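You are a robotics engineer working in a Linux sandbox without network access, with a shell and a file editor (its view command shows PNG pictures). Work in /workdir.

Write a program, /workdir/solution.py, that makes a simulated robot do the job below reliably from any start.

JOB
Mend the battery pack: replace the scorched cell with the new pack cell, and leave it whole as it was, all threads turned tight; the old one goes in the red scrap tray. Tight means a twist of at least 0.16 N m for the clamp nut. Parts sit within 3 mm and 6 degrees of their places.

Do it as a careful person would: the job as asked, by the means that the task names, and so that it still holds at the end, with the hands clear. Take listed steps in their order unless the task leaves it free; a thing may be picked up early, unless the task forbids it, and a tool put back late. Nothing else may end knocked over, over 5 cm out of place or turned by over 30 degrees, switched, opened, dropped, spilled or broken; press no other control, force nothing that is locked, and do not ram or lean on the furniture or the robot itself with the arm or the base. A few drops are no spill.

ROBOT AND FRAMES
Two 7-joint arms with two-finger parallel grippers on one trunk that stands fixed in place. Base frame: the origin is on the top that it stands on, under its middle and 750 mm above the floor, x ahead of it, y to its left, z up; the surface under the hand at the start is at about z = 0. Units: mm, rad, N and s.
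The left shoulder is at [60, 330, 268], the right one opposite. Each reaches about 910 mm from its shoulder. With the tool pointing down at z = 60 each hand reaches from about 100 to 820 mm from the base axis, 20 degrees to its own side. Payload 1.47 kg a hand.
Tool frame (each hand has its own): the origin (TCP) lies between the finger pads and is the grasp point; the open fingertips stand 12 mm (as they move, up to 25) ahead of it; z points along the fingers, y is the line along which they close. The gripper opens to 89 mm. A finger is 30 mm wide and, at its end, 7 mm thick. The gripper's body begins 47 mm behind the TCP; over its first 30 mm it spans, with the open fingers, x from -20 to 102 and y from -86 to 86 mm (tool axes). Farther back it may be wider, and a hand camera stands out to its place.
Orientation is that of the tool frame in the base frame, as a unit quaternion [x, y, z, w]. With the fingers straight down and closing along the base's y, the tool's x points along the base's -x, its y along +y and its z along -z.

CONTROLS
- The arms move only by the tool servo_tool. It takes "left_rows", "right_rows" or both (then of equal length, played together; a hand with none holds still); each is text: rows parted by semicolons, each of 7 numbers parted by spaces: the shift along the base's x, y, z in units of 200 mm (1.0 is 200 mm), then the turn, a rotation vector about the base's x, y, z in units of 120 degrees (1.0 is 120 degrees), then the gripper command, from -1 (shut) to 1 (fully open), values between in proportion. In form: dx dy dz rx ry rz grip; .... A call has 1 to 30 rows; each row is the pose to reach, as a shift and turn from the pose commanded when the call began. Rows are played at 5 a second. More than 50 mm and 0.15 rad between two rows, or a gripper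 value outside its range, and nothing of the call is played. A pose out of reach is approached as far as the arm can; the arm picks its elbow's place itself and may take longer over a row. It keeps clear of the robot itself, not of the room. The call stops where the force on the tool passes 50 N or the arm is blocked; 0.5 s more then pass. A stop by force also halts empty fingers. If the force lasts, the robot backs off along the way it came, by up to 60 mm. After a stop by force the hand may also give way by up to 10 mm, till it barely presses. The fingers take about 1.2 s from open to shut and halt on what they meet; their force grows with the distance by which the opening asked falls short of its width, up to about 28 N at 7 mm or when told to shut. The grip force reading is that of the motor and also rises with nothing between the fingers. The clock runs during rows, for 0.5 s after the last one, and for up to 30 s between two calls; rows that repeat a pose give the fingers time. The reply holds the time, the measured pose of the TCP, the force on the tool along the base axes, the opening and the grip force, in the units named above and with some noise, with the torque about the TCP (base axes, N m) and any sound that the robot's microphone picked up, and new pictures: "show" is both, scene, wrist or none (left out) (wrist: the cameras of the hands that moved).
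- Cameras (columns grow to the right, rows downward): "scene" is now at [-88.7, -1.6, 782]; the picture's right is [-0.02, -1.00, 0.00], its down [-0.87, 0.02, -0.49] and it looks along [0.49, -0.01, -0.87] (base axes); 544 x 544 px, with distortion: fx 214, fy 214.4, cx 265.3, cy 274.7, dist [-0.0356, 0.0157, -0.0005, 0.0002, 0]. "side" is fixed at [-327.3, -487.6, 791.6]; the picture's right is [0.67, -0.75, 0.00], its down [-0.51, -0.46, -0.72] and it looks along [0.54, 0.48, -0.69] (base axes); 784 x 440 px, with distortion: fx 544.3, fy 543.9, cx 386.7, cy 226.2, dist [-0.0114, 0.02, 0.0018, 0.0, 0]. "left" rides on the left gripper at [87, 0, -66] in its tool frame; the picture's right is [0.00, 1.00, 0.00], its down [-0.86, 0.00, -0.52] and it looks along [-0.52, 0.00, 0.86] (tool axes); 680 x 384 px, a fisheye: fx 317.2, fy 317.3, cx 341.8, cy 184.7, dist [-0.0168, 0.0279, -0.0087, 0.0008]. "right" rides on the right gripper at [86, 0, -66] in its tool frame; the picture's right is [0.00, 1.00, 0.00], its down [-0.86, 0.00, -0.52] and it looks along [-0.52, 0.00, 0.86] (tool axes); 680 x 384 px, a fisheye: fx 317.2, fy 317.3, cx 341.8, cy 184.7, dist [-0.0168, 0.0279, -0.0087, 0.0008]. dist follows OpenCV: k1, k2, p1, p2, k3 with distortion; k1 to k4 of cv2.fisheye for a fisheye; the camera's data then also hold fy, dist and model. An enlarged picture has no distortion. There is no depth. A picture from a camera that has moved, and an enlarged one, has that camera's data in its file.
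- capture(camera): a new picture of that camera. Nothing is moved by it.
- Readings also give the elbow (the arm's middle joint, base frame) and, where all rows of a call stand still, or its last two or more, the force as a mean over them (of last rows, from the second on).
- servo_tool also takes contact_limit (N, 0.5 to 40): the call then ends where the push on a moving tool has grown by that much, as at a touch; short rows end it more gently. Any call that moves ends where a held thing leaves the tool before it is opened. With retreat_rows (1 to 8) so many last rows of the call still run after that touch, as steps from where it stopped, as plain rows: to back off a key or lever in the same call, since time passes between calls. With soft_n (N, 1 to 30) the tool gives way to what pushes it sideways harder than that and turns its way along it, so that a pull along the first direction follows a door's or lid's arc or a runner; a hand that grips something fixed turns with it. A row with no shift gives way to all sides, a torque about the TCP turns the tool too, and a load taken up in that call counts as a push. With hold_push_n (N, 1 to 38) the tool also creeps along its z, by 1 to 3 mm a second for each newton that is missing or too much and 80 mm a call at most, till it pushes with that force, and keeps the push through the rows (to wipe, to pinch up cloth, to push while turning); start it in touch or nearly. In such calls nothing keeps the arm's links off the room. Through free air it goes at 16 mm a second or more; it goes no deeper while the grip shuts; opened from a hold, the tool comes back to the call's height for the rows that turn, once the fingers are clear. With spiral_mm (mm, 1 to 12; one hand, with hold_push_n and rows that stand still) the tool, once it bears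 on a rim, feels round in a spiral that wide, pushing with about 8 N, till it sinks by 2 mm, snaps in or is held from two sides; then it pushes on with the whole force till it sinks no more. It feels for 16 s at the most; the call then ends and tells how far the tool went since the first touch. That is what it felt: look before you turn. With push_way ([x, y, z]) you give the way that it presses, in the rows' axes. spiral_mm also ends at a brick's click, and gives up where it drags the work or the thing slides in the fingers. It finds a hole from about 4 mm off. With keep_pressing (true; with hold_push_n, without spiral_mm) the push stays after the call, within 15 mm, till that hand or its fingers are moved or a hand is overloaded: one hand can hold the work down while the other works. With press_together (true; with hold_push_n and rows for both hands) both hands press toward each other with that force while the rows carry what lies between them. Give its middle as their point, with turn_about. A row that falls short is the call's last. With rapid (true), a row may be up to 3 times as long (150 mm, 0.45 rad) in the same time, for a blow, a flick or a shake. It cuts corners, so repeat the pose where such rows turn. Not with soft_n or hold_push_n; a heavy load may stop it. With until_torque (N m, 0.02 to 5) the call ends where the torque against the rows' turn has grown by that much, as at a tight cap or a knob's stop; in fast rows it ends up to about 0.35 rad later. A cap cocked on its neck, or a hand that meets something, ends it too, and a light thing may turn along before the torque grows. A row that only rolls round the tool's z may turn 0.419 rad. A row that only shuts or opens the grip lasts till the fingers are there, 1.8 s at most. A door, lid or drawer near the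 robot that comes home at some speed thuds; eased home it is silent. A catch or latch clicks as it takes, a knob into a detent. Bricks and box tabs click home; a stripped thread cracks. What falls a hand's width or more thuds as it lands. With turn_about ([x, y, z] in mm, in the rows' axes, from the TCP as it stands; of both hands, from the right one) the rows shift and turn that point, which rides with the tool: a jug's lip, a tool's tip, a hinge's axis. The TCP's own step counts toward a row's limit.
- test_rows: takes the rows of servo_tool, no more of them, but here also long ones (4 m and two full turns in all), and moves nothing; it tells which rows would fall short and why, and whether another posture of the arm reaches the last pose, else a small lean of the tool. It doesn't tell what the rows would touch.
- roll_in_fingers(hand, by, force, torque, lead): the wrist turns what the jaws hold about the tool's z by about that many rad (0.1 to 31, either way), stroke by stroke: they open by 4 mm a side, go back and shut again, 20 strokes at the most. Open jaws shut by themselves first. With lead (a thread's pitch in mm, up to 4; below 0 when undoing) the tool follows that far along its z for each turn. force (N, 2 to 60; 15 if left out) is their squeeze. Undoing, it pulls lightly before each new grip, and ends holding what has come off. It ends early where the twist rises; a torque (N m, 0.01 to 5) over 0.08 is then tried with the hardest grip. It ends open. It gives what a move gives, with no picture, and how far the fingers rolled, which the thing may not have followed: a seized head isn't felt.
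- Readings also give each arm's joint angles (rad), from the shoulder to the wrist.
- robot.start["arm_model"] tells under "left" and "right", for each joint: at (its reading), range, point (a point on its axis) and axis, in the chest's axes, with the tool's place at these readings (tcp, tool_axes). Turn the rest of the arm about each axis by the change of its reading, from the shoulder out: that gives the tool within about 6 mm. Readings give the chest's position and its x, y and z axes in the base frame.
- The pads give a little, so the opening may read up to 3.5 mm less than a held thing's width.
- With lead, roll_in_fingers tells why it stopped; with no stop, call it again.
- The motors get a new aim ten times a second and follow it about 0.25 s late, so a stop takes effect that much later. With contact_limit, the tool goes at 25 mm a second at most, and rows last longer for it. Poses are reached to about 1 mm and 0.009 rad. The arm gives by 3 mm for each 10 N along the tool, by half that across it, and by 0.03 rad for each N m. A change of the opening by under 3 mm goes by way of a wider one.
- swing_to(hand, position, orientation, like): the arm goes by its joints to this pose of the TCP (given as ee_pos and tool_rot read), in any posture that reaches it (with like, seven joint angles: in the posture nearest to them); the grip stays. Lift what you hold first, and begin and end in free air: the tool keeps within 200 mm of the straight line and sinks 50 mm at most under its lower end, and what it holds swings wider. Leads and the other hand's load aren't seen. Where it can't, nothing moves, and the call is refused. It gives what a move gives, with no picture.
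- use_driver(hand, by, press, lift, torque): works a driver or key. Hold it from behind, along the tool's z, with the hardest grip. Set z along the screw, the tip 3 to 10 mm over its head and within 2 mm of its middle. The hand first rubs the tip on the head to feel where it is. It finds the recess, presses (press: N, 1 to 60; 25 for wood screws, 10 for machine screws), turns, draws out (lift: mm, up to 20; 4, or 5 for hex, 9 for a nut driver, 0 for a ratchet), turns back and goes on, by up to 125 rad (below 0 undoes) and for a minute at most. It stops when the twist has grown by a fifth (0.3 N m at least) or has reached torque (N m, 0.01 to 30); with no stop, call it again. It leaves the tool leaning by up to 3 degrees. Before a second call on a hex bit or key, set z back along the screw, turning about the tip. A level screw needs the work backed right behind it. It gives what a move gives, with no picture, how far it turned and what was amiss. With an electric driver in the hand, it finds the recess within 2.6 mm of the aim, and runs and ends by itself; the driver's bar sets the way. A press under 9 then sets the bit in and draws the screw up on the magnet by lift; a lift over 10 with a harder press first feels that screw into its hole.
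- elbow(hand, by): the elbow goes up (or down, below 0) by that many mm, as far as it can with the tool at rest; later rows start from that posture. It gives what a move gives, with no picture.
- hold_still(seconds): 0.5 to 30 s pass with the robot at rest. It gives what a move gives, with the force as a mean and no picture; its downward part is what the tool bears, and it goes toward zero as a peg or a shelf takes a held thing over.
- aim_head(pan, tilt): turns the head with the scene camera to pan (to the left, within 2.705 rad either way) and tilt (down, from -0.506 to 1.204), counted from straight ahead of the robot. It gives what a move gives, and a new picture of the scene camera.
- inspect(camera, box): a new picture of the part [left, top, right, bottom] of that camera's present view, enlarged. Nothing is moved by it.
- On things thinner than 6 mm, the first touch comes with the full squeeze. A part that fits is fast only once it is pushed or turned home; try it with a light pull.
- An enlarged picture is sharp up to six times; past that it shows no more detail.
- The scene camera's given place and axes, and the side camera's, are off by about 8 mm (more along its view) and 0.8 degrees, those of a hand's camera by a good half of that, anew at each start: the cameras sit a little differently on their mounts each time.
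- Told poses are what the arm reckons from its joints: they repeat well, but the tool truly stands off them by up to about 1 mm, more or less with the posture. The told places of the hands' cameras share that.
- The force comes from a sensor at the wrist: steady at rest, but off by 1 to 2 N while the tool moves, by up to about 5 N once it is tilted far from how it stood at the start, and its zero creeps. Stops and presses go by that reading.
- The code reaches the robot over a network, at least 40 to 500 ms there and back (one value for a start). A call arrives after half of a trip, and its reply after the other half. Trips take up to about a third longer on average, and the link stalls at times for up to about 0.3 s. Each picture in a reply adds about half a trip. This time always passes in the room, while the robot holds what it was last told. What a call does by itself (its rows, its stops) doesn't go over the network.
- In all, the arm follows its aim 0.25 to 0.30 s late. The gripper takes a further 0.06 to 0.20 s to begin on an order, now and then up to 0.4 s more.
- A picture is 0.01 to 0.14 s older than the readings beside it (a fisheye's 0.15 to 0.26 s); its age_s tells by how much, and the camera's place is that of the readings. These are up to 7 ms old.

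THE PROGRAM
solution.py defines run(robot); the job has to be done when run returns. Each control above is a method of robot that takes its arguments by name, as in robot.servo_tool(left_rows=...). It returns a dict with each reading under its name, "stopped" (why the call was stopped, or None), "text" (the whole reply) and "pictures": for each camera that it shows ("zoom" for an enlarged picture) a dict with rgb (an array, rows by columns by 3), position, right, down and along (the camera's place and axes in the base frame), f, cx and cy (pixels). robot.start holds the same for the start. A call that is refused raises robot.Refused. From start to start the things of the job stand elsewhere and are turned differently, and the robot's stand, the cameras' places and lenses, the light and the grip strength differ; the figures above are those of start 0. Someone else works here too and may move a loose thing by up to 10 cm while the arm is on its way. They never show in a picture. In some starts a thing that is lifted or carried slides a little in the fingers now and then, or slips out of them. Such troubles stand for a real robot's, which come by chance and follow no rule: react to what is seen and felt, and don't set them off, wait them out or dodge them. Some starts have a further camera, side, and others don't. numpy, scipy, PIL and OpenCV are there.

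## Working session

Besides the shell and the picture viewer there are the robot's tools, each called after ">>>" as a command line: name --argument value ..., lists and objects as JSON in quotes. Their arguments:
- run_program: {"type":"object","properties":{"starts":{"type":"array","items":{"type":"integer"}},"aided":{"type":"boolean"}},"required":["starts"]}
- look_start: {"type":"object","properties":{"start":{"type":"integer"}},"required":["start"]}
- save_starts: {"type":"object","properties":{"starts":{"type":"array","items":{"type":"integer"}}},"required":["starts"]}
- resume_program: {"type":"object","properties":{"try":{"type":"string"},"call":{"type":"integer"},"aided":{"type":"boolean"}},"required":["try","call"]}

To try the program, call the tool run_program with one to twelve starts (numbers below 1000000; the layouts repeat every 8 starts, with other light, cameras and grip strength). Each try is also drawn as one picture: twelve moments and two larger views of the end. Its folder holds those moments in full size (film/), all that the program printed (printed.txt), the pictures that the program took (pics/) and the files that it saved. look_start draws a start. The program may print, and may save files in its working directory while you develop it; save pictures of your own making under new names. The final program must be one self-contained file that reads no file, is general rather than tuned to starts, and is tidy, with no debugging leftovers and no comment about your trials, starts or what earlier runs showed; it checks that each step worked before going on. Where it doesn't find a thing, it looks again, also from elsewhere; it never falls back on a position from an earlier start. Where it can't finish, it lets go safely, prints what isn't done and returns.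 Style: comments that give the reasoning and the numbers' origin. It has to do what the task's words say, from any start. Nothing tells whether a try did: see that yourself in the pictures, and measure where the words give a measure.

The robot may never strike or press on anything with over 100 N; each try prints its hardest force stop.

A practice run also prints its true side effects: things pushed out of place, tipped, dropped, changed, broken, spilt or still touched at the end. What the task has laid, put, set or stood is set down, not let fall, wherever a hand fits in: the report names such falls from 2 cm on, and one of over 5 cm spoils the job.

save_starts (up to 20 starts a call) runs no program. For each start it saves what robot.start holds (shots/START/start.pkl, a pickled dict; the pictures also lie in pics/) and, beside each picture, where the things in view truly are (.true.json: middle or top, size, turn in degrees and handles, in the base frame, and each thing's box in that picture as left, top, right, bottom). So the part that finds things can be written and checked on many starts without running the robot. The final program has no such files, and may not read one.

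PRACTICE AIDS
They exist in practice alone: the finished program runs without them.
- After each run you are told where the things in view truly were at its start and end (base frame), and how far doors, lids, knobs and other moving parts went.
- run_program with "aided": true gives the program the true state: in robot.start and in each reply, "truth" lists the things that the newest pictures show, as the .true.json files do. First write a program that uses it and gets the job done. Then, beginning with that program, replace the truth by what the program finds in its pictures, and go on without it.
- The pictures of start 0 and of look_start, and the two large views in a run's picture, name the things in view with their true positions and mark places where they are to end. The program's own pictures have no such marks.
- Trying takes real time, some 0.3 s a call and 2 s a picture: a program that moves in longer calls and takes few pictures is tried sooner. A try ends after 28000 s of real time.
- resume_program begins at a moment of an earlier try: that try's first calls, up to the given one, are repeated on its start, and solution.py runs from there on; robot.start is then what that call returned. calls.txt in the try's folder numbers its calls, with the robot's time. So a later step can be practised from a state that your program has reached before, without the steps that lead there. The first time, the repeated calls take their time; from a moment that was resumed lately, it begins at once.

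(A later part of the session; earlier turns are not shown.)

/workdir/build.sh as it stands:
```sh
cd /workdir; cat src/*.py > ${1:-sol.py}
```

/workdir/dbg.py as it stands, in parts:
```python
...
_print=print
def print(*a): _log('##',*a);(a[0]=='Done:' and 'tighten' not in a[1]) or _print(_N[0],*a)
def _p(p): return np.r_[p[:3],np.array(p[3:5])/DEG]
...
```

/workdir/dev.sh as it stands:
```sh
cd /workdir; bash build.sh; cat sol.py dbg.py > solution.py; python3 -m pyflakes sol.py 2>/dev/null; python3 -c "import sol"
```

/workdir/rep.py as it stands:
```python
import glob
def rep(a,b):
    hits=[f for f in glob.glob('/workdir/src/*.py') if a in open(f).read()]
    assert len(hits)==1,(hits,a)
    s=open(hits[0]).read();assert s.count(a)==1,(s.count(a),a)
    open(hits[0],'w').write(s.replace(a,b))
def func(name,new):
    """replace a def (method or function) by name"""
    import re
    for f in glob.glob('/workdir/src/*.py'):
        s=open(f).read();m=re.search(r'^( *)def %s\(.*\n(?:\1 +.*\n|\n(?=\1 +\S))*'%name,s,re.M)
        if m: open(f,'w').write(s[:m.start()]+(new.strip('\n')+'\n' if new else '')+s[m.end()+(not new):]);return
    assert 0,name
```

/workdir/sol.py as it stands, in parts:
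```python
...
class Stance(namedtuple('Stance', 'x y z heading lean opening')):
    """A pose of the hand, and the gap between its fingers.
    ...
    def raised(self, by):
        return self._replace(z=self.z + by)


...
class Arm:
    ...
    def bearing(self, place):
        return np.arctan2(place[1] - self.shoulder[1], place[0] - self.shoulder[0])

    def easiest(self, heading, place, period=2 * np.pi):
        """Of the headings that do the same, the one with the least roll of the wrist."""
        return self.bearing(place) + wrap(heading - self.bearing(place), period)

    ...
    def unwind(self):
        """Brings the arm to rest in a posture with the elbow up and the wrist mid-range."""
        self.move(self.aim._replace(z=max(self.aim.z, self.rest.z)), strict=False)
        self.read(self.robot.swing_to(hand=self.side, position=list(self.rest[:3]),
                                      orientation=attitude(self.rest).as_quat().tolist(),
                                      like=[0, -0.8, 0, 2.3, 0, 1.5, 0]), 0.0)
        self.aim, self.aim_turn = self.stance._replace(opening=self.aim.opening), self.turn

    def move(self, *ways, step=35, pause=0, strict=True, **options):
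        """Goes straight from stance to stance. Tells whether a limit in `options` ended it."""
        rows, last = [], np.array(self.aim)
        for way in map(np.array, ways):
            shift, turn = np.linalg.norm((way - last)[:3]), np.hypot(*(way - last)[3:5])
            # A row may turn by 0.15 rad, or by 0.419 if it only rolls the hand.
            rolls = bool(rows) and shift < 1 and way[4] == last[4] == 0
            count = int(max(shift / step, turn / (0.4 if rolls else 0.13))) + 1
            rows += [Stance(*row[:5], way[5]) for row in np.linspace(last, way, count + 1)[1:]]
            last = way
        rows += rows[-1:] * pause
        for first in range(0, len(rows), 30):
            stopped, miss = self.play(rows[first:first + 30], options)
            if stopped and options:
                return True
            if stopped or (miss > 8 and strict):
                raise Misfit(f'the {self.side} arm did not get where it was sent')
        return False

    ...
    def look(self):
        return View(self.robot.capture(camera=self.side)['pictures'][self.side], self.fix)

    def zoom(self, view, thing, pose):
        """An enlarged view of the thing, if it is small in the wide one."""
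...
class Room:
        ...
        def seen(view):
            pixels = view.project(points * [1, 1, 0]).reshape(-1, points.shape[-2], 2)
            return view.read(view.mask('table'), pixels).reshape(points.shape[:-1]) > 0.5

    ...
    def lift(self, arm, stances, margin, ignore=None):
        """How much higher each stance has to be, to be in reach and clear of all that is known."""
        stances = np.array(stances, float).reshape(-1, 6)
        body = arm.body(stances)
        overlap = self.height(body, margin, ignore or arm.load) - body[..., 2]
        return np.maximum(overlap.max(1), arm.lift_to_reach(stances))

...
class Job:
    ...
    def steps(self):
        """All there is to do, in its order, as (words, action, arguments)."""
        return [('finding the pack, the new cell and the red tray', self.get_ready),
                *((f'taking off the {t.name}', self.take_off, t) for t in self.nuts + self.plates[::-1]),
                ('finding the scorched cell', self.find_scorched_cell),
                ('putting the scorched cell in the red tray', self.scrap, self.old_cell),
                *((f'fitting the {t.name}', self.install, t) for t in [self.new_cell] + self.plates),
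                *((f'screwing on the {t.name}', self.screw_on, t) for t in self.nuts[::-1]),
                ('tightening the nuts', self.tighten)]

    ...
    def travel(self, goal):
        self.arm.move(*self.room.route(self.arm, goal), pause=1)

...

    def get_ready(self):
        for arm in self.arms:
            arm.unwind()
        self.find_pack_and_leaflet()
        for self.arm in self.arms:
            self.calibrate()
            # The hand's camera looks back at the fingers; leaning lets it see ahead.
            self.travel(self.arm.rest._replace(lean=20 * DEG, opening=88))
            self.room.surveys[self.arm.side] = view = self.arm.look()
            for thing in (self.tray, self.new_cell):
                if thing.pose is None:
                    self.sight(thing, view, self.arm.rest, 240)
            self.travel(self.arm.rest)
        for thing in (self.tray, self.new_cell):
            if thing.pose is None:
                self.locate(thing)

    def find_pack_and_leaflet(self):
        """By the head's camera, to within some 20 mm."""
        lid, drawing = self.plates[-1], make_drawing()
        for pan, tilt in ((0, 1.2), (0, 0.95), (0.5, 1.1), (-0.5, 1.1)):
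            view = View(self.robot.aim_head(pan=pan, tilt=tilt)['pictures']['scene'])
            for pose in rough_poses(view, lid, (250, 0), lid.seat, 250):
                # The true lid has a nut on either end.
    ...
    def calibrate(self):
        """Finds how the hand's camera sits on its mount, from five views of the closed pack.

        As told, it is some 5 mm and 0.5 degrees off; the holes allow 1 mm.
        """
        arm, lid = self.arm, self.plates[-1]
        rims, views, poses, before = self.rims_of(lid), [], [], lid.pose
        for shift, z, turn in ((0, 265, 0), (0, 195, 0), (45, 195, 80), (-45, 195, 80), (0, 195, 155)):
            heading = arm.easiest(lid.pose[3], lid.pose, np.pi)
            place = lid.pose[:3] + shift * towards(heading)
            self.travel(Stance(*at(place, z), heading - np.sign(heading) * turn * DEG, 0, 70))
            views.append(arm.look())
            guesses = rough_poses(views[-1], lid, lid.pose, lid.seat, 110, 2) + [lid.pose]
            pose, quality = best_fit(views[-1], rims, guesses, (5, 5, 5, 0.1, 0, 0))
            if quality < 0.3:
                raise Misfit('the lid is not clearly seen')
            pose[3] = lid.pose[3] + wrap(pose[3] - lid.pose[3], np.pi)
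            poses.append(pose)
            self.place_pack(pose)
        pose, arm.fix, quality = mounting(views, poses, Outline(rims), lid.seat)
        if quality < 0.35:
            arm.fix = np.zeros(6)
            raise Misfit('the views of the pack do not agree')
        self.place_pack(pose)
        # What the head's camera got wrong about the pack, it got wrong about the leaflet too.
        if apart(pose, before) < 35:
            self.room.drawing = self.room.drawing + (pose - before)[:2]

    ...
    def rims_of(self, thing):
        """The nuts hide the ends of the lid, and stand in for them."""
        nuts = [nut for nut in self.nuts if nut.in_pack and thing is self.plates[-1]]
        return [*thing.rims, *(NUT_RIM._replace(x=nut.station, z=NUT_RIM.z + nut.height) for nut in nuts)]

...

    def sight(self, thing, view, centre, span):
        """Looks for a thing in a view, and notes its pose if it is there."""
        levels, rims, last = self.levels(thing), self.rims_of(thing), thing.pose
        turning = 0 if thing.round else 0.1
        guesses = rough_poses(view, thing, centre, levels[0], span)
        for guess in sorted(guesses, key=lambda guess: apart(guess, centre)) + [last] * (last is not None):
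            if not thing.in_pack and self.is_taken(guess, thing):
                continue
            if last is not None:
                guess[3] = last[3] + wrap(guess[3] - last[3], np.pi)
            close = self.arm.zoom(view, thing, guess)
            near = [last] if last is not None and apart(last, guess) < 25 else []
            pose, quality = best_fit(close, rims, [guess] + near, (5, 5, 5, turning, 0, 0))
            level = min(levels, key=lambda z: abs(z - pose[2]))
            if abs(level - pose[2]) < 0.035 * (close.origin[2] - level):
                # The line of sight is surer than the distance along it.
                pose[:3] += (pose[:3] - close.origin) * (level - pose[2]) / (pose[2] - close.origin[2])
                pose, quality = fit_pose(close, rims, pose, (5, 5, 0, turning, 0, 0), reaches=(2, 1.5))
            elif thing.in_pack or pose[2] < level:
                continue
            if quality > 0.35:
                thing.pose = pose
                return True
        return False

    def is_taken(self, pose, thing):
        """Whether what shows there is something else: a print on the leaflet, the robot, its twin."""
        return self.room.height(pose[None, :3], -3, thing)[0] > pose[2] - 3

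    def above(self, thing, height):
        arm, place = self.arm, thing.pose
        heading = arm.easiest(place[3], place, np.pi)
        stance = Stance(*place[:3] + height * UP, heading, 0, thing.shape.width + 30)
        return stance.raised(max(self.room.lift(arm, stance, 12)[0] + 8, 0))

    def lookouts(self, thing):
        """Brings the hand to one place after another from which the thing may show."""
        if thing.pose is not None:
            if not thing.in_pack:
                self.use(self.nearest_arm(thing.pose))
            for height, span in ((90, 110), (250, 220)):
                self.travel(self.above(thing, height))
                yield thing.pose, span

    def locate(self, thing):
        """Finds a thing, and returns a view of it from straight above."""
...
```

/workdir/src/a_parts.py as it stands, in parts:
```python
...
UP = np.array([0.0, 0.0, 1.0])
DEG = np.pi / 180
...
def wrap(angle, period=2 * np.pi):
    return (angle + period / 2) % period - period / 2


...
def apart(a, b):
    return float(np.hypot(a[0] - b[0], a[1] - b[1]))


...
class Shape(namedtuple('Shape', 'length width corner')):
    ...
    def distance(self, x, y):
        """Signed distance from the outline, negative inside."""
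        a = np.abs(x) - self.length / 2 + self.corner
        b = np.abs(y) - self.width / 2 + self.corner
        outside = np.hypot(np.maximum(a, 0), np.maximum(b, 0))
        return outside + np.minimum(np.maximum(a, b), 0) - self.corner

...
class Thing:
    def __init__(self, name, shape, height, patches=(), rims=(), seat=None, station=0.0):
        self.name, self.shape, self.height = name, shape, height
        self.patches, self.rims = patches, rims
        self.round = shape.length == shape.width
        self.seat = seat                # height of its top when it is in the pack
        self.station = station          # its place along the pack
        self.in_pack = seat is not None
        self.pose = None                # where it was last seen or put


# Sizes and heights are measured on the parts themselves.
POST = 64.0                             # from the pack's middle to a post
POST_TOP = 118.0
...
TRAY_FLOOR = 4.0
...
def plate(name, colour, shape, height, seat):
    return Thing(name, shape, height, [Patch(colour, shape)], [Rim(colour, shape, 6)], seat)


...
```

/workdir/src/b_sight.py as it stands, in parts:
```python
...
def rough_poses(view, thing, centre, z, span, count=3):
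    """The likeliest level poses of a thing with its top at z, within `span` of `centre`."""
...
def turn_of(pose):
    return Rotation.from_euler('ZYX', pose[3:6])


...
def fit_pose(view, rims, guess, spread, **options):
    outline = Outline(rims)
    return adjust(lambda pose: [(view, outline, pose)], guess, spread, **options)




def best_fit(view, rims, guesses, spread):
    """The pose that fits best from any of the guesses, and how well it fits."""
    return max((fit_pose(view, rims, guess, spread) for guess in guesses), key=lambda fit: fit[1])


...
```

```bash
cd /workdir && python3 - <<'E'
from rep import *
rep("Stance(*row[:5], way[5]) for row","Stance(*row[:5], 0 if self.load else way[5]) for row")
func('above','''
    def above(self, thing, height):
        """The stance from which to look down on a thing: along it, if it is a plate."""
        arm, place = self.arm, thing.pose
        if thing.round or thing is self.tray:
            headings = arm.aim.heading + np.arange(0, 360, 30) * DEG
        else:
            headings = place[3] + np.array([0, np.pi])
        headings = arm.easiest(headings, place)
        opening = 0 if arm.load else min(thing.shape.width + 20, 56)
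        stances = [Stance(*place[:3] + height * UP, heading, 0, opening) for heading in headings]
        lifts = np.maximum(self.room.lift(arm, stances, 12) + 8, 0)
        best = np.argmin(lifts + 10 * np.abs(headings - arm.aim.heading) + 8 * np.abs(headings - arm.bearing(place)))
        return stances[best].raised(lifts[best])
''')
func('sight','''
    def sight(self, thing, view, centre, span):
        """Looks for a thing in a view, and notes its pose if it is there."""
        rims, last = self.rims_of(thing), thing.pose
        turning = 0 if thing.round else 0.1
        blots = rough_poses(view, thing, centre, thing.seat if thing.in_pack else thing.height, span)
        for blot in sorted(blots, key=lambda blot: apart(blot, centre)) + [last] * (last is not None):
            if not thing.in_pack and self.is_taken(blot, thing):
                continue
            close = self.arm.zoom(view, thing, blot)
            guesses = [blot] + rough_poses(close, thing, blot, blot[2], 10, 1)
            if last is not None and apart(last, blot) < 25:
                guesses.append(last * [1, 1, 1, 1, 0, 0])
            pose, quality = best_fit(close, rims, guesses, (5, 5, 5, turning, 0, 0))
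            level = min(self.levels(thing, pose), key=lambda z: abs(z - pose[2]))
            if abs(level - pose[2]) < 0.035 * (close.origin[2] - level):
                # The line of sight is surer than the distance along it.
                pose[:3] += (pose[:3] - close.origin) * (level - pose[2]) / (pose[2] - close.origin[2])
                pose, quality = fit_pose(close, rims, pose, (5, 5, 0, turning, 0, 0), reaches=(2, 1.5))
            elif thing.in_pack or pose[2] < level:
                continue
            if quality > 0.35:
                if last is not None:
                    pose[3] = last[3] + wrap(pose[3] - last[3], np.pi)
                thing.pose = pose
                return True
        return False
''')
func('levels','''
    def levels(self, thing, place):
        """The heights at which the top of a thing can be at that place."""
        if thing.in_pack:
            return [thing.seat]
        if thing is self.new_cell:
            return [thing.height, thing.height + TRAY_FLOOR]
        return [thing.height + TRAY_FLOOR * (thing is not self.tray and self.tray.covers(place))]
''')
rep('''        self.pose = None                # where it was last seen or put
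''','''        self.pose = None                # where it was last seen or put

    def covers(self, place):
        return self.shape.distance(*turn_of(self.pose).inv().apply(place[:3] - self.pose[:3])[:2]) < 0
''')
func('get_ready','''
    def get_ready(self):
        for arm in self.arms:
            arm.unwind()
        self.find_pack_and_leaflet()

    def survey(self, arm):
        self.arm = arm
        self.calibrate()
        # The hand's camera looks back at the fingers; leaning lets it see ahead.
        self.travel(arm.rest._replace(lean=20 * DEG, opening=88))
        self.room.surveys[arm.side] = view = arm.look()
        for thing in (self.tray, self.new_cell):
            if thing.pose is None:
                self.sight(thing, view, arm.rest, 240)
        self.travel(arm.rest)

    def find_the_rest(self):
        """Nothing is taken apart before all that the job needs has been seen."""
        for thing in (self.tray, self.new_cell):
            if thing.pose is None:
                self.locate(thing)
''')
rep("""[('finding the pack, the new cell and the red tray', self.get_ready),
""","""[('finding the pack', self.get_ready),
                *((f'looking round with the {arm.side} hand', self.survey, arm) for arm in self.arms),
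                ('finding the new cell and the red tray', self.find_the_rest),
""")
rep("((0, 265, 0), (0, 195, 0), (45, 195, 80), (-45, 195, 80), (0, 195, 155))","((0, 310, 0), (0, 195, 0), (45, 195, 80), (-45, 195, 80), (0, 195, 150), (0, 310, 150))")
rep("from five views","from six views")
rep('''            views.append(arm.look())
            guesses = rough_poses(views[-1], lid, lid.pose, lid.seat, 110, 2) + [lid.pose]
            pose, quality = best_fit(views[-1], rims, guesses, (5, 5, 5, 0.1, 0, 0))
            if quality < 0.3:
''','''            view, spread = arm.look(), (10, 10, 10, 0.1, 0, 0)
            guesses = [pose for error in (-8, 8) for pose in rough_poses(view, lid, lid.pose, lid.seat + error, 110, 2)
                       if apart(pose, self.room.drawing) > 70]
            pose, _ = best_fit(view, rims, guesses + [lid.pose], spread)
            views.append(arm.zoom(view, lid, pose))
            pose, quality = fit_pose(views[-1], rims, pose, spread)
            if quality < 0.35:
''')
E
sed -i "s/or _print(_N\[0\],\*a)/or _print(_N[0],*[x if 'Traceback' in x or 'File' in x else x[:110] for x in a])/" dbg.py; bash dev.sh
```

```text
(no output)
```

>>> run_program --starts '[24,27,29]' --aided true

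```text
start 24: the program ran to its end; ended at 566 s after 232 calls; force stops 0; side effects: none; picture: runs/020_start24/film.png
truly, at the start (base frame, mm): battery pack base middle [125.0, 43.0, 59.0], turned -83.0 degrees; pack cell middle [121.0, 81.0, 42.0], turned -83.0 degrees; pack cell middle [124.0, 56.0, 42.0], turned -83.0 degrees; pack cell middle [221.0, 313.0, 37.0], turned -66.0 degrees; pack cell middle [130.0, 4.0, 42.0], turned -83.0 degrees; cell spacer middle [125.0, 43.0, 60.0], turned -83.0 degrees; copper bus bar middle [125.0, 43.0, 78.0], turned -83.0 degrees; pressure pad middle [125.0, 43.0, 85.0], turned -83.0 degrees; protection board middle [125.0, 43.0, 94.0], turned -83.0 degrees; pack lid middle [125.0, 43.0, 102.0], turned -83.0 degrees; clamp nut middle [118.0, 106.0, 114.0], turned -83.0 degrees; clamp nut middle [133.0, -21.0, 114.0], turned -83.0 degrees; scorched cell middle [127.0, 30.0, 42.0], turned -83.0 degrees; red scrap tray top [200.0, -357.0, 4.0], turned -75.0 degrees; leaflet middle [319.0, 2.0, 133.0], turned -90.0 degrees; dust blower middle [328.0, 335.0, 56.0], turned -85.0 degrees
truly, at the end (base frame, mm): battery pack base middle [124.0, 43.0, 59.0], turned -83.0 degrees; pack cell middle [119.0, 82.0, 43.0], turned -83.0 degrees; pack cell middle [122.0, 56.0, 43.0], turned -83.0 degrees; pack cell middle [125.0, 30.0, 56.0], turned 15.0 degrees; pack cell middle [128.0, 5.0, 43.0], turned -83.0 degrees; cell spacer middle [124.0, 43.0, 60.0], turned -83.0 degrees; copper bus bar middle [486.0, -533.0, 3.0], turned -90.0 degrees; pressure pad middle [259.0, -474.0, 4.0], turned -180.0 degrees; protection board middle [427.0, -533.0, 6.0], turned -89.0 degrees; pack lid middle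 [367.0, -342.0, 5.0], turned -90.0 degrees; clamp nut middle [295.0, -365.0, 8.0], turned 27.0 degrees; clamp nut middle [294.0, -292.0, 8.0], turned 34.0 degrees; scorched cell middle [199.0, -357.0, 37.0], turned 170.0 degrees; red scrap tray top [200.0, -357.0, 4.0], turned -75.0 degrees; dust blower middle [328.0, 335.0, 56.0], turned -85.0 degrees; leaflet middle [547.0, 445.0, 133.0], turned -90.0 degrees
226 the new cell does not go in
227 Giving up: there is no free place for the new cell
227 Not done: fitting the new cell; fitting the bus bar; fitting the pressure pad; fitting the protection board; fitting the

start 27: the program ran to its end; ended at 490 s after 201 calls; force stops 0; side effects: none; picture: runs/020_start27/film.png
truly, at the start (base frame, mm): battery pack base middle [108.0, -10.0, 59.0], turned -89.0 degrees; pack cell middle [107.0, 29.0, 42.0], turned -89.0 degrees; pack cell middle [108.0, 3.0, 42.0], turned -89.0 degrees; pack cell middle [201.0, 337.0, 37.0], turned -112.0 degrees; pack cell middle [109.0, -49.0, 42.0], turned -89.0 degrees; cell spacer middle [108.0, -10.0, 60.0], turned -89.0 degrees; copper bus bar middle [108.0, -10.0, 78.0], turned -89.0 degrees; pressure pad middle [108.0, -10.0, 85.0], turned -89.0 degrees; protection board middle [108.0, -10.0, 94.0], turned -89.0 degrees; pack lid middle [108.0, -10.0, 102.0], turned -89.0 degrees; clamp nut middle [106.0, 54.0, 114.0], turned -89.0 degrees; clamp nut middle [110.0, -74.0, 114.0], turned -89.0 degrees; scorched cell middle [108.0, -23.0, 42.0], turned -89.0 degrees; red scrap tray top [204.0, -347.0, 4.0], turned -64.0 degrees; leaflet middle [301.0, -9.0, 133.0], turned -89.0 degrees; folded t-shirt middle [540.0, 98.0, 31.0], turned 1.0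 degrees
truly, at the end (base frame, mm): battery pack base middle [108.0, -10.0, 59.0], turned -89.0 degrees; pack cell middle [107.0, 29.0, 43.0], turned -89.0 degrees; pack cell middle [108.0, 3.0, 43.0], turned -89.0 degrees; pack cell middle [201.0, 337.0, 37.0], turned -112.0 degrees; pack cell middle [108.0, -49.0, 43.0], turned -89.0 degrees; cell spacer middle [108.0, -10.0, 60.0], turned -89.0 degrees; copper bus bar middle [247.0, -486.0, 3.0], turned -180.0 degrees; pressure pad middle [498.0, -535.0, 4.0], turned -90.0 degrees; protection board middle [426.0, -533.0, 6.0], turned -90.0 degrees; pack lid middle [366.0, -353.0, 5.0], turned -90.0 degrees; clamp nut middle [270.0, -438.0, 8.0], turned 118.0 degrees; clamp nut middle [295.0, -378.0, 8.0], turned 27.0 degrees; scorched cell middle [211.0, -348.0, 37.0], turned 174.0 degrees; red scrap tray top [204.0, -347.0, 4.0], turned -64.0 degrees; dust blower middle [328.0, 335.0, 56.0], turned -85.0 degrees; leaflet middle [547.0, 445.0, 133.0], turned -90.0 degrees
195 the scorched cell did not come to stand where it should
196 Giving up: there is no free place for the scorched cell
196 Not done: putting the scorched cell in the red tray; fitting the new cell; fitting the bus bar; fitting the pressure pad

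start 29: the program ran to its end; ended at 747 s after 299 calls; force stops 0; side effects: none; picture: runs/020_start29/film.png
truly, at the start (base frame, mm): battery pack base middle [143.0, 35.0, 59.0], turned -93.0 degrees; pack cell middle [145.0, 74.0, 42.0], turned -93.0 degrees; pack cell middle [144.0, 48.0, 42.0], turned -93.0 degrees; pack cell middle [226.0, 306.0, 37.0], turned -77.0 degrees; pack cell middle [141.0, -4.0, 42.0], turned -93.0 degrees; cell spacer middle [143.0, 35.0, 60.0], turned -93.0 degrees; copper bus bar middle [143.0, 35.0, 78.0], turned -93.0 degrees; pressure pad middle [143.0, 35.0, 85.0], turned -93.0 degrees; protection board middle [143.0, 35.0, 94.0], turned -93.0 degrees; pack lid middle [143.0, 35.0, 102.0], turned -93.0 degrees; clamp nut middle [146.0, 99.0, 114.0], turned -93.0 degrees; clamp nut middle [140.0, -29.0, 114.0], turned -93.0 degrees; scorched cell middle [143.0, 22.0, 42.0], turned -93.0 degrees; red scrap tray top [225.0, -331.0, 4.0], turned -59.0 degrees; leaflet middle [318.0, 15.0, 133.0], turned -90.0 degrees; dust blower middle [328.0, 335.0, 56.0], turned -85.0 degrees
truly, at the end (base frame, mm): battery pack base middle [141.0, 35.0, 59.0], turned -92.0 degrees; pack cell middle [142.0, 74.0, 43.0], turned -91.0 degrees; pack cell middle [142.0, 48.0, 43.0], turned -91.0 degrees; pack cell middle [140.0, 22.0, 43.0], turned -14.0 degrees; pack cell middle [140.0, -4.0, 43.0], turned -92.0 degrees; cell spacer middle [141.0, 35.0, 60.0], turned -92.0 degrees; copper bus bar middle [141.0, 35.0, 78.0], turned -92.0 degrees; pressure pad middle [141.0, 35.0, 85.0], turned -92.0 degrees; protection board middle [142.0, 42.0, 124.0], turned -91.0 degrees; pack lid middle [342.0,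 -330.0, 5.0], turned -90.0 degrees; clamp nut middle [270.0, -440.0, 8.0], turned 112.0 degrees; clamp nut middle [233.0, -497.0, 8.0], turned 115.0 degrees; scorched cell middle [223.0, -331.0, 37.0], turned -180.0 degrees; red scrap tray top [225.0, -331.0, 4.0], turned -59.0 degrees; dust blower middle [328.0, 335.0, 56.0], turned -85.0 degrees; leaflet middle [547.0, 445.0, 133.0], turned -90.0 degrees
293 the protection board does not go in
294 Giving up: there is no free place for the protection board
294 Not done: fitting the protection board; fitting the lid; screwing on the right nut; screwing on the left nut; tightening
```

```bash
cd /workdir && wc -l src/*.py dbg.py && cat src/a_parts.py src/b_sight.py
```

```text
  173 src/a_parts.py
  239 src/b_sight.py
  199 src/c_arm.py
   94 src/d_room.py
  552 src/e_job.py
   50 dbg.py
 1307 total
"""Mend the battery pack.

The pack is a stack on two threaded posts: four cells in a spacer, then a bus
bar, a pad, a board and a lid, clamped by two nuts. The program takes the nuts
and the plates off and parks them on free table, stands the scorched cell in the
red tray, puts the new one in its place and builds the stack up again.

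Each thing is looked at just before it is touched and measured again in the
fingers before it is fitted, since things may be moved, slide or slip out.
Lengths are in mm and angles in rad, in the base frame unless said otherwise.
"""
from collections import namedtuple

import cv2
import numpy as np
from scipy.optimize import least_squares
from scipy.spatial.transform import Rotation

UP = np.array([0.0, 0.0, 1.0])
DEG = np.pi / 180


class Stuck(Exception):
    """The job cannot go on."""


class Slipped(Exception):
    """The part in work has left the fingers."""


class Misfit(Exception):
    """A step has not worked, but may with a new look and a new grip."""


def wrap(angle, period=2 * np.pi):
    return (angle + period / 2) % period - period / 2


def at(place, z):
    return np.array([place[0], place[1], z], float)


def towards(heading):
    return np.array([np.cos(heading), np.sin(heading), 0.0])


def apart(a, b):
    return float(np.hypot(a[0] - b[0], a[1] - b[1]))


# ------------------------------------------------------------------ the parts

class Shape(namedtuple('Shape', 'length width corner')):
    """A rectangle with round corners; a disc where all of it is corner."""

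    def distance(self, x, y):
        """Signed distance from the outline, negative inside."""
        a = np.abs(x) - self.length / 2 + self.corner
        b = np.abs(y) - self.width / 2 + self.corner
        outside = np.hypot(np.maximum(a, 0), np.maximum(b, 0))
        return outside + np.minimum(np.maximum(a, b), 0) - self.corner

    def outline(self):
        """Points round the outline, and the outward direction at each."""
        half = np.array([self.length / 2 - self.corner, self.width / 2 - self.corner, 0])
        normals = [towards(a) for a in np.arange(7.5, 360, 15) * DEG]
        cores = [np.sign(n) * half for n in normals]
        for along, across, spacing in ((0, 1, 5), (1, 0, 2)):
            for s in np.linspace(-1, 1, int(2 * half[along] / spacing)):
                for side in (-1, 1):
                    normals.append(side * np.eye(3)[across])
                    cores.append((normals[-1] + s * np.eye(3)[along]) * half)
        return np.array(cores) + self.corner * np.array(normals), np.array(normals)


def disc(diameter):
    return Shape(diameter, diameter, diameter / 2)


# A thing's pose is (x, y, z, heading, pitch, roll): the middle of its top face
# and the turn of its long axis. It is described to the cameras in two ways.
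# A Patch serves the rough search: at height z the colour fills the band `has`
# and is missing from the band `lacks` (distances from the shape's outline).
# A Rim serves the exact fit: the outline of a face of that colour at (x, z),
# with an upright wall of the same colour reaching `wall` below it.
Patch = namedtuple('Patch', 'colour shape z has lacks', defaults=(0, (-99, 0), (1, 7)))
Rim = namedtuple('Rim', 'colour shape wall x z', defaults=(0, 0, 0))


class Thing:
    def __init__(self, name, shape, height, patches=(), rims=(), seat=None, station=0.0):
        self.name, self.shape, self.height = name, shape, height
        self.patches, self.rims = patches, rims
        self.round = shape.length == shape.width
        self.seat = seat                # height of its top when it is in the pack
        self.station = station          # its place along the pack
        self.in_pack = seat is not None
        self.pose = None                # where it was last seen or put

    def covers(self, place):
        return self.shape.distance(*turn_of(self.pose).inv().apply(place[:3] - self.pose[:3])[:2]) < 0


# Sizes and heights are measured on the parts themselves.
POST = 64.0                             # from the pack's middle to a post
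POST_TOP = 118.0
SPACER_TOP = 64.0
CELL_STATIONS = (-39.0, -13.0, 13.0, 39.0)
PITCH = 1.0                             # of the posts' thread
TRAY_FLOOR = 4.0
CELL_CAP = disc(14.2)                   # the white end of a sound cell, 1.3 mm under its pole
NUT_RIM = Rim('dark', disc(25.6), 8.5, z=-0.5)


def plate(name, colour, shape, height, seat):
    return Thing(name, shape, height, [Patch(colour, shape)], [Rim(colour, shape, 6)], seat)


def make_plates():
    """The plates from the lowest up. The board is known by its green print."""
    green = Shape(100.5, 28.2, 0.5)
    return [plate('bus bar', 'orange', Shape(146, 18, 4), 6, 81),
            plate('pressure pad', 'red', Shape(146, 26, 6), 8, 89),
            Thing('protection board', Shape(146, 34, 7), 8, [Patch('green', green)],
                  [Rim('green', green, z=0.5)], 97),
            plate('lid', 'blue', Shape(150, 40, 6), 10, 107)]


def make_nut(name, station):
    # Seen aslant, the wall widens the black blot by up to 5 mm.
    patch = Patch('dark', disc(26), -5, (-99, 0), (5, 10))
    return Thing(name, disc(26), 15, [patch], [NUT_RIM], 122, station)


def make_new_cell():
    patches = [Patch('orange', CELL_CAP, -1, (0, 2), (-99, -1)),
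               Patch('orange', disc(18), -58, (-99, -2), (3, 9))]
    rims = [Rim('pale', CELL_CAP, z=-1.3), Rim('orange', disc(18), 63, z=-1.3)]
    cell = Thing('new cell', disc(18), 65, patches, rims, 75)
    cell.in_pack = False
    return cell


def make_scorched_cell():
    patches = [Patch('dark', disc(18), z, (-99, -1), (2, 8)) for z in (-2, -60)]
    return Thing('scorched cell', disc(18), 65, patches, [Rim('dark', disc(18), 62, z=-2)], 75)


def make_spacer():
    shape = Shape(146, 34, 6)
    patches = [Patch('light', shape, 0, (-6, 0)), Patch('orange', Shape(96, 18, 9), 6)]
    rims = [Rim('light', shape, 8)] + [Rim('pale', CELL_CAP, 0, x, 9.7) for x in CELL_STATIONS]
    return Thing('spacer', shape, 8, patches, rims, SPACER_TOP)


def make_frame():
    """The rest of the pack, which only has to be kept clear of."""
    return [Thing('base', Shape(170, 90, 8), 20, seat=20),
            Thing('cells', Shape(96, 18, 9), 65, seat=75),
            *(Thing('post', disc(6), 110, seat=POST_TOP, station=x) for x in (-POST, POST))]


def make_tray():
    shape = Shape(130, 76, 8)
    return Thing('red tray', shape, 26, [Patch('red', shape, -8)], [Rim('red', shape, 20)])


def make_drawing():
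    """The lid as the leaflet shows it from above; it tells where the leaflet stands."""
    shape = Shape(104, 28, 4)
    return Thing('leaflet', shape, 43, [Patch('blue', shape), Patch('dark', shape, 0, (3, 10), (-99, -3))])


# -------------------------------------------------------------------- seeing

# Hue (degrees), saturation and value of each colour, once the picture is scaled
# so that the table is white with value 1. Hue hardly changes with the light.
COLOURS = {'red': ((-15, 13), (0.4, 1), (0.08, 9)),
           'orange': ((15, 55), (0.35, 1), (0.15, 9)),
           'green': ((105, 170), (0.25, 1), (0.05, 9)),
           'blue': ((205, 235), (0.45, 1), (0.15, 9)),
           'pale': ((-60, 300), (0, 0.3), (0.15, 9)),
           'table': ((-60, 300), (0, 0.2), (0.42, 9))}


class View:
    """A picture and the camera that took it.

    `fix` is how the camera truly sits on its mount: a turn and a shift in its
    own axes. `white` is taken from the picture unless it is given.
    """

    def __init__(self, picture, fix=np.zeros(6), white=None):
        self.lens = picture
        rgb = picture['rgb'].astype(np.float32)
        self.white = self.white_of(rgb) if white is None else white
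        self.rgb = cv2.GaussianBlur(rgb / self.white, (0, 0), 0.7)
        self.hsv = cv2.cvtColor(self.rgb, cv2.COLOR_RGB2HSV)
        self.hsv[..., 0] = (self.hsv[..., 0] + 60) % 360 - 60
        self.masks = {}
        self.correct(fix)

    @staticmethod
    def white_of(rgb):
        """The table, the leaflet and the arms are the palest things in any wide view."""
        pixels = rgb[::3, ::3].reshape(-1, 3)
        pixels = pixels[pixels.max(1) < 250]
        paleness = pixels.min(1)
        low, high = np.percentile(paleness, [75, 95])
        return np.maximum(np.median(pixels[(paleness >= low) & (paleness <= high)], 0), 1)

    def correct(self, fix):
        told = np.array([self.lens[k] for k in ('right', 'down', 'along')], float).T
        self.axes = told @ Rotation.from_rotvec(fix[:3]).as_matrix()
        self.origin = np.array(self.lens['position']) + told @ fix[3:]

    def project(self, points):
        lens = self.lens
        q = (points - self.origin) @ self.axes
        xy = q[..., :2] / np.maximum(q[..., 2:], 1e-3)
        r = np.maximum(np.linalg.norm(xy, axis=-1, keepdims=True), 1e-9)
        if lens.get('model') == 'fisheye':
            t = np.arctan(r)
            xy = xy * t / r * np.polyval([*lens['dist'][::-1], 1], t * t)
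        elif lens.get('dist') is not None:
            xy = xy * (1 + lens['dist'][0] * r ** 2 + lens['dist'][1] * r ** 4)
        return xy * [lens['f'], lens.get('fy', lens['f'])] + [lens['cx'], lens['cy']]

    def mask(self, colour):
        """How far each pixel has the colour. Sheen and shade leave dark and light a matter of degree."""
        if colour not in self.masks:
            if colour in COLOURS:
                low, high = np.array(COLOURS[colour]).T
                mask = ((self.hsv >= low) & (self.hsv <= high)).all(-1)
            else:
                dark = np.clip(-np.log(self.hsv[..., 2] / 1.3 + 1e-6) / 2, 0, 1.2)
                mask = dark if colour == 'dark' else 1 - dark
            self.masks[colour] = mask.astype(np.float32)
        return self.masks[colour]

    @staticmethod
    def read(image, pixels, outside=0.0):
        pixels = np.clip(pixels, -9, 9999).astype(np.float32)
        return cv2.remap(image, pixels, None, cv2.INTER_LINEAR, borderValue=[outside] * 3)

    def from_above(self, colour, centre, z, span, step, outside=0.0):
        """Where the level z shows that colour: a map by (x, y) round `centre`, and its places."""
        ticks = np.arange(-round(span / step), round(span / step) + 1) * step
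        places = np.stack(np.meshgrid(centre[0] + ticks, centre[1] + ticks, z, indexing='ij'), -1)[:, :, 0]
        return self.read(self.mask(colour), self.project(places), outside), places

    def share(self, colour, centre, radius):
        """How much of a level square round that point shows the colour."""
        return float(self.from_above(colour, centre, centre[2], radius, radius / 6)[0].mean())

    def paleness(self, centre, radius):
        """The mean of the weakest colour channel over such a square: 1 for white."""
        places = self.from_above('pale', centre, centre[2], radius, radius / 6)[1]
        return float(self.read(self.rgb, self.project(places)).min(-1).mean())


def rough_poses(view, thing, centre, z, span, count=3):
    """The likeliest level poses of a thing with its top at z, within `span` of `centre`."""
    step = 1.0 if thing.shape.width < 20 and thing.round else 2.0
    size = int((thing.shape.length / 2 + 16) / step)
    x, y = np.mgrid[-size:size + 1, -size:size + 1] * step
    maps = [view.from_above(p.colour, centre, z + p.z, span + size * step, step) for p in thing.patches]
    headings = [0.0] if thing.round else np.arange(0, 180, 4) * DEG
    scores = []
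    for heading in headings:
        c, s = np.cos(heading), np.sin(heading)
        score = 0
        for patch, (colour_map, _) in zip(thing.patches, maps):
            d = patch.shape.distance(c * x + s * y, c * y - s * x)
            has, lacks = ((d > low) & (d <= high) for low, high in (patch.has, patch.lacks))
            score += cv2.filter2D(colour_map, -1, has / has.sum() - lacks / lacks.sum())
        scores.append(score[size:-size, size:-size] / len(maps))
    scores, places = np.array(scores), maps[0][1][size:-size, size:-size]
    poses = []
    while len(poses) < count and scores.max() > 0.3:
        k, i, j = np.unravel_index(scores.argmax(), scores.shape)
        poses.append(np.array([*places[i, j, :2], z, headings[k], 0, 0]))
        scores[:, np.linalg.norm(places - places[i, j], axis=-1) < 25] = 0
    return poses


def turn_of(pose):
    return Rotation.from_euler('ZYX', pose[3:6])


class Outline:
    """The rims of a thing as points that can be matched with a picture's edges."""

    def __init__(self, rims):
        parts = [(rim, *rim.shape.outline()) for rim in rims]
        self.points = np.vstack([points + [rim.x, 0, rim.z] for rim, points, _ in parts])
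        self.normals = np.vstack([normals for _, _, normals in parts])
        self.walls = np.concatenate([[rim.wall] * len(points) for rim, points, _ in parts])
        self.colours = np.concatenate([[rim.colour] * len(points) for rim, points, _ in parts])

    def match(self, view, pose, reach):
        """Looks across the outline, `reach` mm either way, for the edge of the face.

        Returns the matched points (in the thing's frame), their edges in the
        picture, and the edges' normals in mm per pixel.
        """
        turn = turn_of(pose)
        # Where a wall faces the camera, the colour ends at its foot.
        eye = turn.inv().apply(view.origin - pose[:3])
        facing = np.sum((eye - self.points) * self.normals, 1) > 0
        local = self.points - np.outer(self.walls * facing, UP)
        world = turn.apply(local) + pose[:3]
        pixels = view.project(world)
        tangent = view.project(world + 0.1 * turn.apply(np.cross(UP, self.normals))) - pixels
        normal = tangent[:, ::-1] * [-1, 1] / (np.linalg.norm(tangent, axis=1, keepdims=True) + 1e-12)
        normal *= np.sign(np.sum(normal * (view.project(world + turn.apply(self.normals)) - pixels), 1))[:, None]
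        scale = view.lens['f'] / np.linalg.norm(world - view.origin, axis=1)

        offsets = np.outer(np.maximum(reach * scale, 3.5), np.linspace(-1, 1, 33))
        lines = pixels[:, None] + offsets[..., None] * normal[:, None]
        # The root evens out the contrast of lit and shaded edges.
        profile = np.sqrt(view.read(view.rgb, lines))
        slope = np.linalg.norm(profile[:, 4:] - profile[:, :-4], axis=-1)
        aside = (np.maximum(scale, 2.5)[:, None] * normal)[:, None]
        ends = np.zeros(offsets.shape, bool)
        for colour in set(self.colours):
            own = self.colours == colour
            within, beyond = (view.read(view.mask(colour), (lines + side * aside)[own]) for side in (-1, 1))
            ends[own] = (within > 0.3) & (beyond < within - 0.08)
        # Stacked parts give edges close together: the face's own is the first clear one from within.
        middle = slope[:, 1:-1]
        peaks = (middle >= slope[:, :-2]) & (middle > slope[:, 2:]) & ends[:, 3:-3]
        peaks &= middle > np.maximum(0.45 * np.where(peaks, middle, 0).max(1, keepdims=True), 0.04)
        rows, k = np.arange(len(local)), peaks.argmax(1)
        before, top, after = (slope[rows, k + i] for i in range(3))
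        between = (before - after) / np.minimum(2 * (before - 2 * top + after), -1e-9)
        edges = pixels + normal * (offsets[rows, k + 3] + between * offsets[:, 17])[:, None]
        seen = ((lines >= 0) & (lines <= np.array(view.rgb.shape[1::-1]) - 1)).all((1, 2))
        good = seen & peaks.any(1)
        return local[good], edges[good], (normal / scale[:, None])[good]


def adjust(sightings, guess, spread, reaches=(6, 4, 2.5, 1.5, 1.5)):
    """Changes the numbers in `guess` until the outlines lie on the pictures' edges.

    `sightings(numbers)` lists (view, outline, pose); `spread` is how far each
    number may be off, 0 if it is known. Returns the numbers and the share of the
    outlines that then has an edge within 0.5 mm (or within 0.7 pixels).
    """
    numbers, spread = np.array(guess, float), np.array(spread, float)
    free = np.flatnonzero(spread)
    for reach in reaches:
        matches = [outline.match(view, pose, reach) for view, outline, pose in sightings(numbers)]

        def misfit(values):
            return np.concatenate([
                np.sum((view.project(turn_of(pose).apply(local) + pose[:3]) - edges) * normals, 1)
                for (view, _, pose), (local, edges, normals) in zip(sightings(values), matches)])

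        error = misfit(numbers)
        slopes = np.array([misfit(numbers + 1e-3 * spread * np.eye(len(spread))[i]) - error for i in free]).T * 1e3
        strayed, change = (numbers - guess)[free] / spread[free], np.zeros(len(free))
        # Least squares in which stray edges count less and less. Neighbouring
        # points err together, so each counts as if it were good to 0.7 mm only.
        for tolerance in reach / np.array([2, 4, 8]):
            weight = 2 / (1 + ((error + slopes @ change) / tolerance) ** 2)
            change = -np.linalg.solve((slopes.T * weight) @ slopes + np.eye(len(free)),
                                      (slopes.T * weight) @ error + strayed)
        numbers[free] += change * spread[free]
    pixel = np.concatenate([np.linalg.norm(normals, axis=1) for _, _, normals in matches])
    close = np.abs(misfit(numbers)) < np.maximum(0.5, 0.7 * pixel)
    return numbers, close.sum() / sum(len(outline.points) for _, outline, _ in sightings(numbers))


def fit_pose(view, rims, guess, spread, **options):
    outline = Outline(rims)
    return adjust(lambda pose: [(view, outline, pose)], guess, spread, **options)




def best_fit(view, rims, guesses, spread):
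    """The pose that fits best from any of the guesses, and how well it fits."""
    return max((fit_pose(view, rims, guess, spread) for guess in guesses), key=lambda fit: fit[1])


def mounting(views, poses, outline, z):
    """The camera's fix by which its views of one thing at height z agree.

    `poses` are what each view shows by itself. Returns the thing's true pose,
    the fix, and how well the two fit the views.
    """
    def pixels(view, pose):
        return view.project(turn_of(pose).apply(outline.points) + pose[:3]).ravel()

    def sightings(numbers):
        for view in views:
            view.correct(numbers[6:])
        return [(view, outline, numbers[:6]) for view in views]

    def misfit(change):
        expected = [pixels(view, pose) for view, _, pose in sightings(guess + change * spread)]
        return np.r_[0.2 * (np.concatenate(expected) - seen), change]

    seen = np.concatenate([pixels(view, pose) for view, pose in zip(views, poses)])
    guess = np.r_[at(poses[-1], z), poses[-1][3], np.zeros(8)]
    spread = np.array([10, 10, 0, 0.1, 0, 0] + [0.008] * 3 + [4] * 3)
    guess = guess + least_squares(misfit, np.zeros(12)).x * spread
    numbers, quality = adjust(sightings, guess, spread, reaches=(2, 1.5, 1.5))
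    return numbers[:6], numbers[6:], quality
```

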